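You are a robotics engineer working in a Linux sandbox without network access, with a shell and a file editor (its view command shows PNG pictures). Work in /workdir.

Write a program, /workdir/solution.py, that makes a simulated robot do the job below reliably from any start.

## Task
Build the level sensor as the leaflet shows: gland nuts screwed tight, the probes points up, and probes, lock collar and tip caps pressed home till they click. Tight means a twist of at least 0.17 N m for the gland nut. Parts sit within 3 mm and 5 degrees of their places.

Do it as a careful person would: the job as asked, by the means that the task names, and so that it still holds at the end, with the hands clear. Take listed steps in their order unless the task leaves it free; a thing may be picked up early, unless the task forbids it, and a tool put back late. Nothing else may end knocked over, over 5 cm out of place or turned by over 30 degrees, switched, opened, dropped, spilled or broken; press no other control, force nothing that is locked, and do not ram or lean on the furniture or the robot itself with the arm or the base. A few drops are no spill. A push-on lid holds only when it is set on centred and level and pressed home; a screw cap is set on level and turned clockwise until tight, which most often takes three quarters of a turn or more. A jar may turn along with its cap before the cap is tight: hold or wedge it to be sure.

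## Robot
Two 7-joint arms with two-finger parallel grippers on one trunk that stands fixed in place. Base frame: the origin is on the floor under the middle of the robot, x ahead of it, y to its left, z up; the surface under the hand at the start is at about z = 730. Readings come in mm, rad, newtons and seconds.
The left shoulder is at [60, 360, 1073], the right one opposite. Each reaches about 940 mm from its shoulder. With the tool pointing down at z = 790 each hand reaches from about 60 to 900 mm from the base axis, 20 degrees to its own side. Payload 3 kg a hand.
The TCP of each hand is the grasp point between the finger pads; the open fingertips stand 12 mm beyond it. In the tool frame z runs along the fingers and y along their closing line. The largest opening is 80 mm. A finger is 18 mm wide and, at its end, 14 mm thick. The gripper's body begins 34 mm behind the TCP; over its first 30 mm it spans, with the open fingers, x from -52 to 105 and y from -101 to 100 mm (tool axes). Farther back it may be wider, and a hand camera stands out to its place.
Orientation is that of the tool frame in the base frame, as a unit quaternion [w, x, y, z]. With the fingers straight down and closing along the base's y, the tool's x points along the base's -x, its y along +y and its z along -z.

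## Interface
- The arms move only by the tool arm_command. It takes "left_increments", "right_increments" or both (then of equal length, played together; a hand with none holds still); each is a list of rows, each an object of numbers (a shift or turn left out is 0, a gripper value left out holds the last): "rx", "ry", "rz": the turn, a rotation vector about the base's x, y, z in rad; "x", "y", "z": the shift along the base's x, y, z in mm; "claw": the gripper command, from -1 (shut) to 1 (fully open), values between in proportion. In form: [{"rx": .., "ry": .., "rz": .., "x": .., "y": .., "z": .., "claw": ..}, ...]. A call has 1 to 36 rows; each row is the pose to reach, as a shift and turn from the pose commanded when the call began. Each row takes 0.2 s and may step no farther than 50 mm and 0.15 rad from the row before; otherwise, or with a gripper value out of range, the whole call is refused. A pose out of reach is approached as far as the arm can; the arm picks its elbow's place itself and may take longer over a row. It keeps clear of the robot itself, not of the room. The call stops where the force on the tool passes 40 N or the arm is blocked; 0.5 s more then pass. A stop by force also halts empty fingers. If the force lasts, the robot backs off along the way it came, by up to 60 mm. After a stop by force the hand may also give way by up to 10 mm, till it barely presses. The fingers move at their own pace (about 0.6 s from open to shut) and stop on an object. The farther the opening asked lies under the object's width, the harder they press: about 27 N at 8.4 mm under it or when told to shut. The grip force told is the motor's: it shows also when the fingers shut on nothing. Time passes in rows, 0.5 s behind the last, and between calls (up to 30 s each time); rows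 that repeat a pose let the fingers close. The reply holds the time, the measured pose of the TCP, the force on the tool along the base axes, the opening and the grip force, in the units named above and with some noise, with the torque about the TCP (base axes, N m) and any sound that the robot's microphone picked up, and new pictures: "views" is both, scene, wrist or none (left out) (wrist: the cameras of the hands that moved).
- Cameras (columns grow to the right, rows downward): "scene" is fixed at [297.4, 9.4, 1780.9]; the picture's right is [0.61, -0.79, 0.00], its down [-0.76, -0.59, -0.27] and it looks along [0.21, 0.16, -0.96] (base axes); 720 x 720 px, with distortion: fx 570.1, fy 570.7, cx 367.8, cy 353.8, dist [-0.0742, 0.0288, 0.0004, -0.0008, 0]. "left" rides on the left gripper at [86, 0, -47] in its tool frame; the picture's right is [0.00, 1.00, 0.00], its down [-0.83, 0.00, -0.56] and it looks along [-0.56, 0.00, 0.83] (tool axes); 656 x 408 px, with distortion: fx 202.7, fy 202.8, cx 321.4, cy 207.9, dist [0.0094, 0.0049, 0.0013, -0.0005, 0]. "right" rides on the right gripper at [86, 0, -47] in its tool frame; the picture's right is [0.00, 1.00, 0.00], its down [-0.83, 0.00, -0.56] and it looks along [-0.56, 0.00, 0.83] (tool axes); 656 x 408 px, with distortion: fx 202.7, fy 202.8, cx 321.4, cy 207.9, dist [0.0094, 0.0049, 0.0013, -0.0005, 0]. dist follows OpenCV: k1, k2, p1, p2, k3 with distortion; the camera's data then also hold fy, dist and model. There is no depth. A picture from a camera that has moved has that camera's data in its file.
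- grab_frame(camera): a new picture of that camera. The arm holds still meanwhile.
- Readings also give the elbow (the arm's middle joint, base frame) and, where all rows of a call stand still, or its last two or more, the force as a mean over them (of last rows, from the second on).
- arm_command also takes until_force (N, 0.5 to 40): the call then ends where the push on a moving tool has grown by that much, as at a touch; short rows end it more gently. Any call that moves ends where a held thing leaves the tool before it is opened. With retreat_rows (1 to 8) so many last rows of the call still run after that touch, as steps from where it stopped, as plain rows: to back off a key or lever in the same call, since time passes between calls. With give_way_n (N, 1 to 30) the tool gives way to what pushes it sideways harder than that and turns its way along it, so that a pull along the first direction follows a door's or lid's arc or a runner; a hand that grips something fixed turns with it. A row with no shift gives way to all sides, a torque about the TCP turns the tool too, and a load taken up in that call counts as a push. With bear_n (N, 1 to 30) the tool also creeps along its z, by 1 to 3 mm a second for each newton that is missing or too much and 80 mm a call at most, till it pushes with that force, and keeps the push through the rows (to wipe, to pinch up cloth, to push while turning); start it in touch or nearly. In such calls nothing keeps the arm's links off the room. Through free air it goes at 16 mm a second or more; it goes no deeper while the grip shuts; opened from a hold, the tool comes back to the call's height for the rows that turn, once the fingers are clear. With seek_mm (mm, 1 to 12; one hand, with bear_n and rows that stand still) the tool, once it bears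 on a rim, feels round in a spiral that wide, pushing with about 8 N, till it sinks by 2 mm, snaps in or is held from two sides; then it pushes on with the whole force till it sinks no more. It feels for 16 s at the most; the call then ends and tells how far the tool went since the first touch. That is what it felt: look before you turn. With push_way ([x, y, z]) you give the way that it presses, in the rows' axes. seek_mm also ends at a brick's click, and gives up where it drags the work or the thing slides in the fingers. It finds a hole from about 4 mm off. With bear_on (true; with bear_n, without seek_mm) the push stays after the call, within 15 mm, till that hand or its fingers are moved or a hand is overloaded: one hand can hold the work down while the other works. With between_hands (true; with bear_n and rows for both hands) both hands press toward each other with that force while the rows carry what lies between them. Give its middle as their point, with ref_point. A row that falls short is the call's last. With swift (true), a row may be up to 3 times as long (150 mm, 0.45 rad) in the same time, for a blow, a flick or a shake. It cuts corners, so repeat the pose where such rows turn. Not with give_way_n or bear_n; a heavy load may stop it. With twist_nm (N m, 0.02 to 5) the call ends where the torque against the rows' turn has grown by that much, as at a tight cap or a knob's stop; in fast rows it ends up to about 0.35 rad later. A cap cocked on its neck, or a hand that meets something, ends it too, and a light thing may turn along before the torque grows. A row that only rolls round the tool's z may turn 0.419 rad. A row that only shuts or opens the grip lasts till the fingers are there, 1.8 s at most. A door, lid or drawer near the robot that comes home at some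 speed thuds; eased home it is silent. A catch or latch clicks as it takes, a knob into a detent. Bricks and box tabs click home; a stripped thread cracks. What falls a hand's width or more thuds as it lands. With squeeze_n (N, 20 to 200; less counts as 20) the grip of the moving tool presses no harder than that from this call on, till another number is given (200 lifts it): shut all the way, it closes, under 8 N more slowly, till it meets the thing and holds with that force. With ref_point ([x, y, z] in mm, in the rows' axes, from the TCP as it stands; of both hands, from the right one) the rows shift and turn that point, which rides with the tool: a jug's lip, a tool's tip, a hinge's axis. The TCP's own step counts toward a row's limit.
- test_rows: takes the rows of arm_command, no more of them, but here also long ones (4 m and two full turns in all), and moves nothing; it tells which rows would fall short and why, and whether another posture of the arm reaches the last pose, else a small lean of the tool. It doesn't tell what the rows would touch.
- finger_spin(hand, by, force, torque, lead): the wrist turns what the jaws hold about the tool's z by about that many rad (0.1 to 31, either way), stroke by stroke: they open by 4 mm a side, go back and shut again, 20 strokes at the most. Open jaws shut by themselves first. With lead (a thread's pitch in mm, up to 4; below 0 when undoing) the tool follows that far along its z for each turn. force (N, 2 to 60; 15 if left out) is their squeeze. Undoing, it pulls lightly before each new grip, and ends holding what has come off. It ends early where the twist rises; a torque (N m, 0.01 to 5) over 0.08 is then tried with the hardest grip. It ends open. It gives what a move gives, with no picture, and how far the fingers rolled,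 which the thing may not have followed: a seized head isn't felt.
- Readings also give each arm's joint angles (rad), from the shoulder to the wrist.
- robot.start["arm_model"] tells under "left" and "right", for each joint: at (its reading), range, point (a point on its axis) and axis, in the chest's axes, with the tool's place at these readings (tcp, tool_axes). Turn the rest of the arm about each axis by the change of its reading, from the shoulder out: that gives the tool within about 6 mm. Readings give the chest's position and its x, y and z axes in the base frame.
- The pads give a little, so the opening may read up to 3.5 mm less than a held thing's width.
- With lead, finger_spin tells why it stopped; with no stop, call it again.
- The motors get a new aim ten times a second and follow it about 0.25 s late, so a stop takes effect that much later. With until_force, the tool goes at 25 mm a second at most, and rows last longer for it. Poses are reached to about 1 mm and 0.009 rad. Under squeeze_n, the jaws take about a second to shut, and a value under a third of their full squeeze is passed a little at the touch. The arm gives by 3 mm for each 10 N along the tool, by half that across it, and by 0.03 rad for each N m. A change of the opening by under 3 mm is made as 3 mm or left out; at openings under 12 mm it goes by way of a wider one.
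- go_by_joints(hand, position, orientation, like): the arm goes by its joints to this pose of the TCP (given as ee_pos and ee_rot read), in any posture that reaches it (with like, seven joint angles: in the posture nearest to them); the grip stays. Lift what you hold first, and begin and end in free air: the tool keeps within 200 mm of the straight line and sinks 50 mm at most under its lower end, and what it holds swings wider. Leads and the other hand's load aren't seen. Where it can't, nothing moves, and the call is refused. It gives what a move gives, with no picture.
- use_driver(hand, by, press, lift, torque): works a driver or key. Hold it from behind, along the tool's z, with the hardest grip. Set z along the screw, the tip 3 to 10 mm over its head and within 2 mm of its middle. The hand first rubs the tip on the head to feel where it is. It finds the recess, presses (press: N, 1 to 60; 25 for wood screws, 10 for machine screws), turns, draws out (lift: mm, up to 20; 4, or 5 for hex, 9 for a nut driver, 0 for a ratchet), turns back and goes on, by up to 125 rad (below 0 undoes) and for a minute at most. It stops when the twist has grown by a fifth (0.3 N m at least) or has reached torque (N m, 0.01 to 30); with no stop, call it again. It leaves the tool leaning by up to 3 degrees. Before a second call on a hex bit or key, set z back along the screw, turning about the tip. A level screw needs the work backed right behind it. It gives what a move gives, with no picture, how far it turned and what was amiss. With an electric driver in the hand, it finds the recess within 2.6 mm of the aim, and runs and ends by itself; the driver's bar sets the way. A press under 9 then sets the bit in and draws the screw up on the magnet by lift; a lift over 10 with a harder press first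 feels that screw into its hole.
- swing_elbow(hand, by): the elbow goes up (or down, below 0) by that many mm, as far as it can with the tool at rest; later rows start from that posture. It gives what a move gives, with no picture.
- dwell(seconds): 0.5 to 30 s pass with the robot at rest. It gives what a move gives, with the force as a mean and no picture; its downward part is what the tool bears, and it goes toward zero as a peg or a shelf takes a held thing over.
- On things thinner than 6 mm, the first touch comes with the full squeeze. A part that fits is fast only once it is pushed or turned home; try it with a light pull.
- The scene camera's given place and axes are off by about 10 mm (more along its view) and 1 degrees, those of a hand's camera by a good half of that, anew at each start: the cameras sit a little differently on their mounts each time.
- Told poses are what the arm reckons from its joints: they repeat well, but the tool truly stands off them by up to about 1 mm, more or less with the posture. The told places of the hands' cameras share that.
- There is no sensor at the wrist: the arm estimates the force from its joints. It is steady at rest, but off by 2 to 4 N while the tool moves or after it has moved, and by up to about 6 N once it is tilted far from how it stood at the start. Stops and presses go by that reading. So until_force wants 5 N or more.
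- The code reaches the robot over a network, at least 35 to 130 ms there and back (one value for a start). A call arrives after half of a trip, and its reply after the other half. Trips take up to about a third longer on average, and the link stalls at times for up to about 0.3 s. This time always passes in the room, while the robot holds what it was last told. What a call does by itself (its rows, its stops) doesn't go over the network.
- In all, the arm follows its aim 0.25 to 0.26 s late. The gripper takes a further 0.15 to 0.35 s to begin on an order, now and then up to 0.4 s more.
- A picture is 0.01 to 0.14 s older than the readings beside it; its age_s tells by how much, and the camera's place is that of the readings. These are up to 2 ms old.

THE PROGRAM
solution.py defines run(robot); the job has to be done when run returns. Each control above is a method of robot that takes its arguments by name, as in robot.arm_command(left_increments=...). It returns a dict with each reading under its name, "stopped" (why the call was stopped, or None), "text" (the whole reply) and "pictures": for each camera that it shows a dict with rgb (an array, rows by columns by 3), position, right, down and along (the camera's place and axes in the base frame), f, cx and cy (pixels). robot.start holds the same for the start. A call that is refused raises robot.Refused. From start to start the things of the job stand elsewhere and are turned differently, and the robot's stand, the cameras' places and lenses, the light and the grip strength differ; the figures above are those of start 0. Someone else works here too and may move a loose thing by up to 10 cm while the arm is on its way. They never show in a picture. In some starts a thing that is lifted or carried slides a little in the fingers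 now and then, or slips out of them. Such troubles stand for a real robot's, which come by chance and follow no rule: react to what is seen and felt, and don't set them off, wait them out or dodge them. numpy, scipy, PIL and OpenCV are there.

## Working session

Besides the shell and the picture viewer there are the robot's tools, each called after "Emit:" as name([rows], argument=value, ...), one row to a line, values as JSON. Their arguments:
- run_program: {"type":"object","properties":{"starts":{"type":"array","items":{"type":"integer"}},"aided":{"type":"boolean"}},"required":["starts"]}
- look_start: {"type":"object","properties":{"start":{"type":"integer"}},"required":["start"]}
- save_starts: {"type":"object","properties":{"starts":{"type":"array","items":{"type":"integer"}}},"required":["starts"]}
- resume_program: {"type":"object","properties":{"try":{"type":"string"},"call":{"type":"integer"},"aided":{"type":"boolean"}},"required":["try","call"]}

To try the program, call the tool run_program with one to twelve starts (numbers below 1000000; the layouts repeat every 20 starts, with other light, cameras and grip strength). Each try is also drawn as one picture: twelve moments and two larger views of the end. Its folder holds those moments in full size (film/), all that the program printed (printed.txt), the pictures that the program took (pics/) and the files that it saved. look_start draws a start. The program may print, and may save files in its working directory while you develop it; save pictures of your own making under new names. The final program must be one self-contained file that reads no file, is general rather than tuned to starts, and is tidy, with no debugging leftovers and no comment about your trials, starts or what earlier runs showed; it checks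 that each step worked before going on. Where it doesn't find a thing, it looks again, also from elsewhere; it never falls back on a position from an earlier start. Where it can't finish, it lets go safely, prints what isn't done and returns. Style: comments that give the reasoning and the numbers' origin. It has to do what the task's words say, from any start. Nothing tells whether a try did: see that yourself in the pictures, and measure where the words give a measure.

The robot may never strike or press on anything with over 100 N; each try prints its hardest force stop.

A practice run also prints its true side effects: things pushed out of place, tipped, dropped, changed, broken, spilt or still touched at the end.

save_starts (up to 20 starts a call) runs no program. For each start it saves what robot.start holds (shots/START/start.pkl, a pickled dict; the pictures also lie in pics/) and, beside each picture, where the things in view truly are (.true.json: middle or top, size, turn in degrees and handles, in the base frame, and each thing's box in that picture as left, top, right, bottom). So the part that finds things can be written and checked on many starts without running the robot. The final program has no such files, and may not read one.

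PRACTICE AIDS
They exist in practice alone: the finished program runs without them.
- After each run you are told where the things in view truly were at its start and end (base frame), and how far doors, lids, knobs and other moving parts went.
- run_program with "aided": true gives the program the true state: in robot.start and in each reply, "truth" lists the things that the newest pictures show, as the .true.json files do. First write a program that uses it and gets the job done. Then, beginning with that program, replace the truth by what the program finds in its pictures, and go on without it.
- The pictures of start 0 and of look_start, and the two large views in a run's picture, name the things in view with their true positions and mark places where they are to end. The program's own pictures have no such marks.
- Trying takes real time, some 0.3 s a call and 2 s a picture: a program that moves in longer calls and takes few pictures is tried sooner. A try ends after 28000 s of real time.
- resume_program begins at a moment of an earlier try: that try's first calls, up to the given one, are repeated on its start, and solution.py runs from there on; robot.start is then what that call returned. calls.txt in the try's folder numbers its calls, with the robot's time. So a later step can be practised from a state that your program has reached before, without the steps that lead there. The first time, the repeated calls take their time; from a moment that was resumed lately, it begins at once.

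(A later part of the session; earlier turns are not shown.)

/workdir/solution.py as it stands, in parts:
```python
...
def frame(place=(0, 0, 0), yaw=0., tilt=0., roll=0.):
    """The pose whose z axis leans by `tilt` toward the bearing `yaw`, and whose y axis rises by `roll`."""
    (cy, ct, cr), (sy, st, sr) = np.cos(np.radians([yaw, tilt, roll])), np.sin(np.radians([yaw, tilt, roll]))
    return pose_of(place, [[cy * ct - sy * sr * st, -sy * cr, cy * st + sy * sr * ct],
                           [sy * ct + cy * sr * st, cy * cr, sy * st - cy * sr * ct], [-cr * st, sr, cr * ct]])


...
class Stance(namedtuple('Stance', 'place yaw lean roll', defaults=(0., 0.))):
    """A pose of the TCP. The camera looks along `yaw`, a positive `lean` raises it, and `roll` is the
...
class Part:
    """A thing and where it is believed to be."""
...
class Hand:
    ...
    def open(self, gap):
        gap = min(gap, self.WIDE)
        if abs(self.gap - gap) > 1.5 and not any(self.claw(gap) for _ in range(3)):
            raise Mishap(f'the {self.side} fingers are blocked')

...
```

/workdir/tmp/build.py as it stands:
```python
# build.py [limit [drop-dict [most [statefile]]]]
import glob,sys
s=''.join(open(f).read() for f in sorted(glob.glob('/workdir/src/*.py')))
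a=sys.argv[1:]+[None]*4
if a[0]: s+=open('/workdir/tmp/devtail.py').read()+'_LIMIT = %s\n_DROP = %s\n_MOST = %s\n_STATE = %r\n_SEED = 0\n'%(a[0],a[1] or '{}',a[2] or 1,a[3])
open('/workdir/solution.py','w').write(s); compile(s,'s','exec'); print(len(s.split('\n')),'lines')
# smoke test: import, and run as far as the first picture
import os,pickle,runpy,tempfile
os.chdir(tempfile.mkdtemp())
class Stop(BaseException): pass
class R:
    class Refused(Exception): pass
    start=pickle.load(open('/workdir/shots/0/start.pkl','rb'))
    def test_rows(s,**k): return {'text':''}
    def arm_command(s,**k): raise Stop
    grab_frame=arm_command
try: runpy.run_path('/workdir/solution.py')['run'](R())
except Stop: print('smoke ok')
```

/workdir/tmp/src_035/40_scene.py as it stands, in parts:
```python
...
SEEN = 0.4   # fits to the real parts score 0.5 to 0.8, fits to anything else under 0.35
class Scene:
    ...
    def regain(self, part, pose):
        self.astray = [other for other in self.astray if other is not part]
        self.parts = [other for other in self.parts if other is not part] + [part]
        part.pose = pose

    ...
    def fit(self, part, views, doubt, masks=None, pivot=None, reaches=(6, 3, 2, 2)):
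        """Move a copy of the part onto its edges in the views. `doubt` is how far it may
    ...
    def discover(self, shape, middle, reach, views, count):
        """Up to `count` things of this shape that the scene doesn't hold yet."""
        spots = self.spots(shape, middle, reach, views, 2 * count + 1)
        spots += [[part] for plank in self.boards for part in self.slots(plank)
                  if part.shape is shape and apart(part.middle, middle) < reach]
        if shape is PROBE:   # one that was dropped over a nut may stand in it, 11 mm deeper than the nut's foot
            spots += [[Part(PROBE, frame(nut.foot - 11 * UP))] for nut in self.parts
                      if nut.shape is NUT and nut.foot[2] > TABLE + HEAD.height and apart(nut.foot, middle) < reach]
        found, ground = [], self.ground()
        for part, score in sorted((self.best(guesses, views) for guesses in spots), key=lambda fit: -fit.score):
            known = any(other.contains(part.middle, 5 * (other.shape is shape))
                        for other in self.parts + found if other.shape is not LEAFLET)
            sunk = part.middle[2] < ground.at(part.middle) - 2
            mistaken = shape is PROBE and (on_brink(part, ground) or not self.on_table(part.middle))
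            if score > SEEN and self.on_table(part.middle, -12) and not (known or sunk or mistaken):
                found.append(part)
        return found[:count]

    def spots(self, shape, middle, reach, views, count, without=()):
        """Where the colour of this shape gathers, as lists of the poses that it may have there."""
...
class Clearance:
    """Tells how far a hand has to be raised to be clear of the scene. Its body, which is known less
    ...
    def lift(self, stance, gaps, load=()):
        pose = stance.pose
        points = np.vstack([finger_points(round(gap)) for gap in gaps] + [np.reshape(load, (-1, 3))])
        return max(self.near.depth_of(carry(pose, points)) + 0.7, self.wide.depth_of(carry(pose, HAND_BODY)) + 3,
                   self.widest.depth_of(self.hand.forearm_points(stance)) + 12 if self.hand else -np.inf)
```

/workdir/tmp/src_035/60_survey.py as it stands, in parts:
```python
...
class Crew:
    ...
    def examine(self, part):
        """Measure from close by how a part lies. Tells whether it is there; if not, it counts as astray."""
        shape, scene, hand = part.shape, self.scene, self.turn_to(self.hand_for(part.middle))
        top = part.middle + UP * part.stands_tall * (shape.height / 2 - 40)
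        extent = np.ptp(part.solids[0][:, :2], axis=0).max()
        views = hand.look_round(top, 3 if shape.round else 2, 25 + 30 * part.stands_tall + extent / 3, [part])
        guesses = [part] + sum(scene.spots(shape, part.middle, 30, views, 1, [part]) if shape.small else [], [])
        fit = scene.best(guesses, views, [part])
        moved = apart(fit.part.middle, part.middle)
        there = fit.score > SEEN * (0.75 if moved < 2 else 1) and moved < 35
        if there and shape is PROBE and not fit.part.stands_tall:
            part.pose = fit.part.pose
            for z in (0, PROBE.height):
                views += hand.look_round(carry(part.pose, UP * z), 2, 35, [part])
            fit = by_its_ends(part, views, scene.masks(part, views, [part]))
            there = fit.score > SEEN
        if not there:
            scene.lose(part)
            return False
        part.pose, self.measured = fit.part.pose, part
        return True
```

View /workdir/tmp/hose124.png

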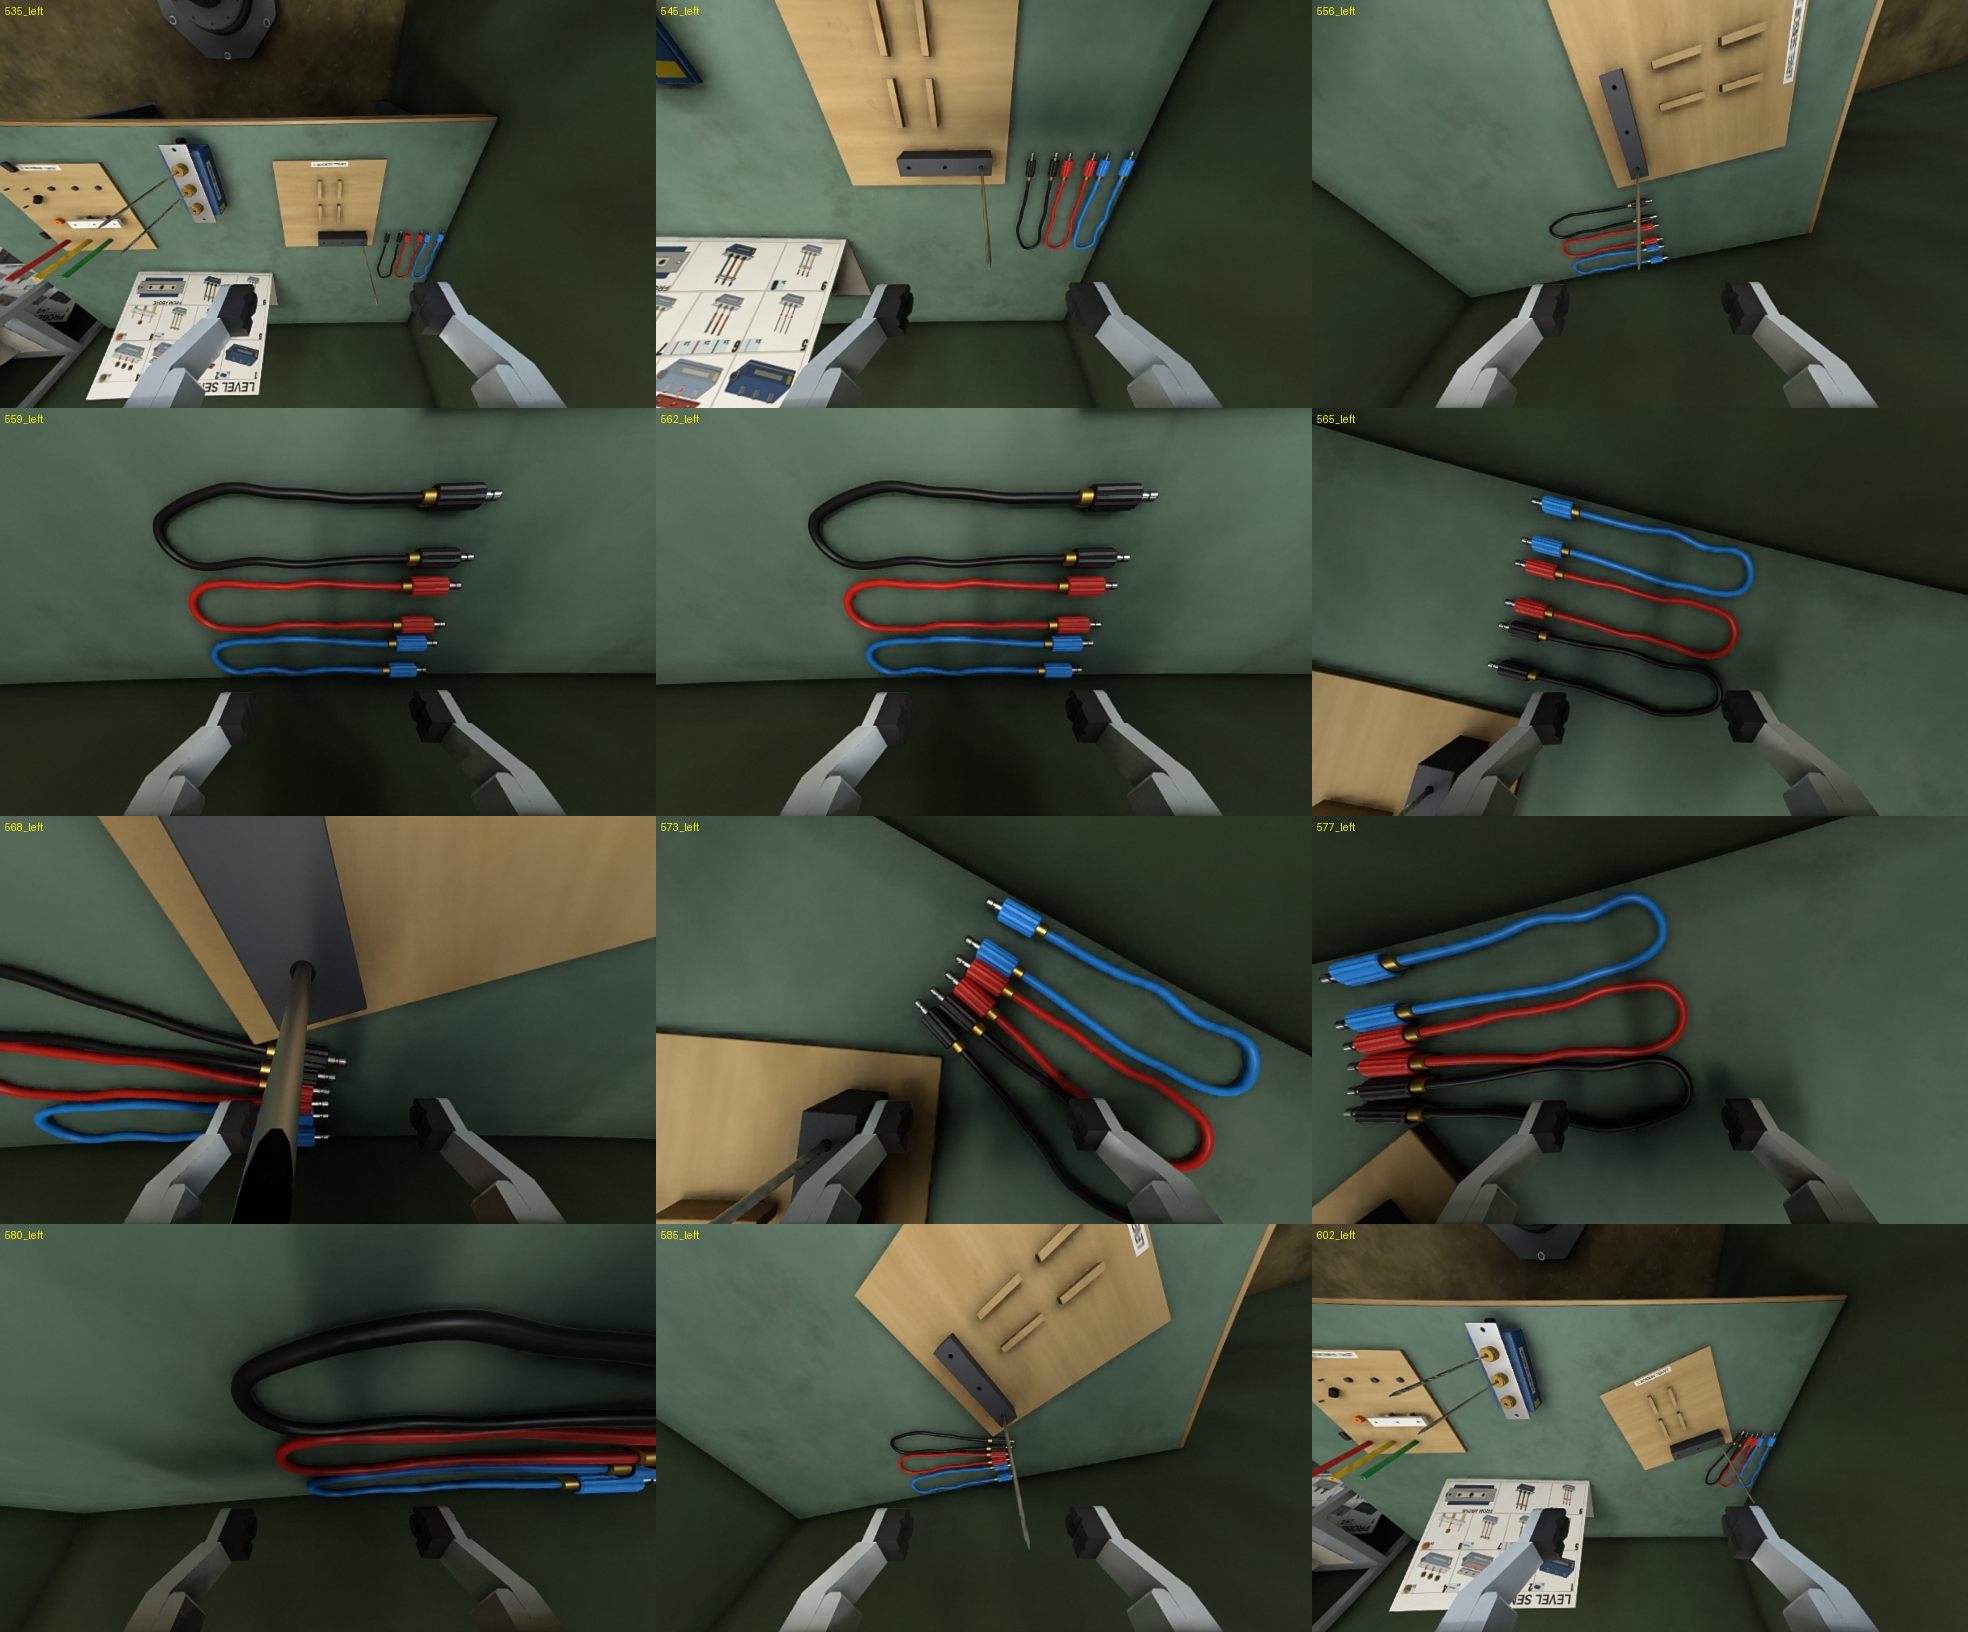

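```bash
cd /workdir && cp tmp/src_035/* src/ && sed -n 481,530p tmp/final_035.py && grep -n "discover(" src/*.py && grep -n "astray" src/*.py && grep -n "Scene()" -r src tmp/build.py tmp/*.py | grep -v "final_\|dev_" | head
```

```text
class Part:
    """A thing and where it is believed to be."""

    def __init__(self, shape, pose):
        self.shape, self.pose = shape, pose
        self.failed = []      # the hands with which a go at it has failed
        self.detours = 0      # how often it has been put down on its way
        self.sought = None    # where it has been looked for since it went astray

    @property
    def foot(self):
        return self.pose[:3, 3]

    @property
    def axis(self):
        return self.pose[:3, 2]

    @property
    def middle(self):
        return carry(self.pose, (0, 0, self.shape.height / 2))

    @property
    def stands_tall(self):
        return self.shape.round and not self.shape.small and abs(self.axis[2]) > 0.95

    @property
    def solids(self):
        return [carry(self.pose, points) for points, _ in self.shape.solids]

    def contains(self, point, margin=0.):
        sides = np.array([self.shape.length, self.shape.width, self.shape.height])
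        return (np.abs((point - self.middle) @ self.pose[:3, :3]) < sides / 2 + margin).all()

    def end_for_end(self):
        return Part(self.shape, self.pose @ frame((0, 0, self.shape.height), tilt=180))

    def outlines_from(self, view):
        """The (points, material) that have an outline in this view. A hole seen at a slant has none."""
        eye = carry(inverse(self.pose), view.camera()[:3, 3])
        facing = [hole for hole in self.shape.holes
                  if (eye - hole[0])[2] * np.sign(hole[0, 2] - 1) > 0.4 * np.linalg.norm(eye - hole[0])]
        solids = [solid for solid in self.shape.solids if solid[1]]
        if self.shape in (PLATE, SPACER):   # their sides are as dull as the table; only the face that looks up is light
            (body, material), axis = solids[0], np.argmax(abs(self.pose[2, :3]))
            heights = body[:, axis] * self.pose[2, axis]
            solids = [(body[heights > heights.mean()], material)]
        return solids + [(hole, 'hole') for hole in facing]


def resting(shape, place, ground, yaw, tilt=0.):
src/40_scene.py:88:    def discover(self, shape, middle, reach, views, count):
src/60_survey.py:179:                found = scene.discover(shape, plank.middle, 240, close, count)
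src/60_survey.py:183:        for head in scene.discover(HEAD, (scene.boards[0].middle + scene.boards[1].middle) / 2, 400, views, 1):
src/60_survey.py:213:            for found in scene.discover(shape, place, 160 + shape.size / 2, views, 2):
src/30_things.py:108:        self.sought = None    # where it has been looked for since it went astray
src/40_scene.py:13:        self.astray = []   # parts that were dropped, or weren't seen where they had been
src/40_scene.py:18:        self.astray.append(part)
src/40_scene.py:22:        self.astray = [other for other in self.astray if other is not part]
src/40_scene.py:29:        for part in self.parts + self.astray:
src/40_scene.py:56:        unseen = [part for part in self.astray if part.stands_tall]   # they may well be there all the same
src/60_survey.py:164:        scene.boards, scene.parts, scene.astray = [], [], []
src/60_survey.py:181:                scene.astray += [Part(shape, plank.pose) for _ in range(count - len(found))]
src/60_survey.py:200:        """Look for a part that has gone astray: 'nearby', round the place where it was last,
src/60_survey.py:222:        """Measure from close by how a part lies. Tells whether it is there; if not, it counts as astray."""
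src/65_work.py:88:        spare = [part for part in scene.astray + scene.parts if part.shape is seat.shape and part not in self.parts]
src/70_job.py:54:        """Put down what is not needed now, and look for what has just gone astray: it may lie in the way."""
src/70_job.py:57:        for part in self.scene.astray[:]:
src/70_job.py:68:        """A spare part, freshly measured. One that has gone astray comes first, till it has been sought everywhere."""
src/70_job.py:70:        for part in self.scene.astray:
src/60_survey.py:131:        self.link, self.scene = Link(robot), Scene()
tmp/dev.py:35:    sc=Scene(); ps=[Part(SHAPES[n],p) for n,p in d['parts']]; sc.boards,sc.parts=ps[:2],ps[2:]; v.scene=sc; sc.table=d.get('table',sc.table)
tmp/sol_021.py:1295:        self.link, self.scene = Link(robot), Scene()
tmp/t11.py:18:    f=Scene().fit(Part(LEAFLET,frame((*p,730),yaw)),vs,(15,15,3,0,0,4),reaches=(10,6,4,3,3))
tmp/t11.py:19:    sc=Scene(); g=sc.spots(HEAD,(600,250),450,vs,1); h=sc.best(g[0],vs)
tmp/t8.py:5:    sc=Scene(); B=Part(SLEEVE_BOARD,P@frame((0,0,-9))); sc.boards=[B]
```

```bash
cd /workdir && python - <<'E'
def sub(p,old,new):
    s=open(p).read(); assert s.count(old)==1,(p,old); open(p,'w').write(s.replace(old,new))
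sub('src/40_scene.py',"""        self.astray = []   # parts that were dropped, or weren't seen where they had been
""","""        self.astray = []   # parts that were dropped, or weren't seen where they had been
        self.rivals = []   # the other guesses at a part, while one of them is being examined
""")
sub('src/40_scene.py',"""        unseen = [part for part in self.astray if part.stands_tall]   # they may well be there all the same
""","""        unseen = [part for part in self.astray + self.rivals if part.stands_tall]   # they may be there all the same
""")
sub('src/40_scene.py','''        """Up to `count` things of this shape that the scene doesn't hold yet."""
''','''        """The `count` likeliest things of this shape that the scene doesn't hold yet, and any that stand tall."""
''')
sub('src/40_scene.py',"""                found.append(part)
        return found[:count]

    def spots(""","""                found.append(part)
        return found[:count] + [part for part in found[count:] if part.stands_tall]

    def spots(""")
sub('src/60_survey.py',"""            for found in scene.discover(shape, place, 160 + shape.size / 2, views, 2):
                scene.regain(part, found.pose)
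""","""            guesses = scene.discover(shape, place, 160 + shape.size / 2, views, 2)
            for found in guesses:
                scene.regain(part, found.pose)
                scene.rivals = [other for other in guesses if other is not found]
""")
sub('src/60_survey.py',"""            there = fit.score > SEEN
        if not there:
""","""            there = fit.score > SEEN
        scene.rivals = []
        if not there:
""")
E
python tmp/build.py && diff tmp/final_035.py solution.py; cp solution.py tmp/final_036.py; awk 'length>120' solution.py | wc -l
python - <<'E'
import sys; sys.path.insert(0,'/workdir')
import numpy as np, solution as S
print({s.name:(s.round,s.small) for s in (S.HEAD,S.NUT,S.CAP,S.COLLAR,S.PROBE)})
# the look of start 124 that dragged the board, against a probe standing at its place
sc=S.Scene(); probe=S.Part(S.PROBE,S.frame((640,560,743)))
for yaw in (90,-90):
    st=S.Stance(np.array([633.,658,771]),yaw)
    for rivals in ([],[probe]):
        sc.rivals=rivals
        print(yaw,len(rivals),'lift needed',round(float(S.Clearance(sc,12).lift(st,[80])),1))
E
```

```text
2247 lines
smoke ok
548a549
>         self.rivals = []   # the other guesses at a part, while one of them is being examined
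591c592
<         unseen = [part for part in self.astray if part.stands_tall]   # they may well be there all the same
---
>         unseen = [part for part in self.astray + self.rivals if part.stands_tall]   # they may be there all the same
624c625
<         """Up to `count` things of this shape that the scene doesn't hold yet."""
---
>         """The `count` likeliest things of this shape that the scene doesn't hold yet, and any that stand tall."""
639c640
<         return found[:count]
---
>         return found[:count] + [part for part in found[count:] if part.stands_tall]
1427c1428,1429
<             for found in scene.discover(shape, place, 160 + shape.size / 2, views, 2):
---
>             guesses = scene.discover(shape, place, 160 + shape.size / 2, views, 2)
>             for found in guesses:
1428a1431
>                 scene.rivals = [other for other in guesses if other is not found]
1450a1454
>         scene.rivals = []
0
{'sensor head': (np.False_, np.False_), 'gland nut': (np.True_, np.True_), 'tip cap': (np.True_, np.True_), 'lock collar': (np.True_, np.True_), 'probe': (np.True_, np.False_)}
90 0 lift needed -28.3
90 1 lift needed 140.0
-90 0 lift needed -28.3
-90 1 lift needed -28.3
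```

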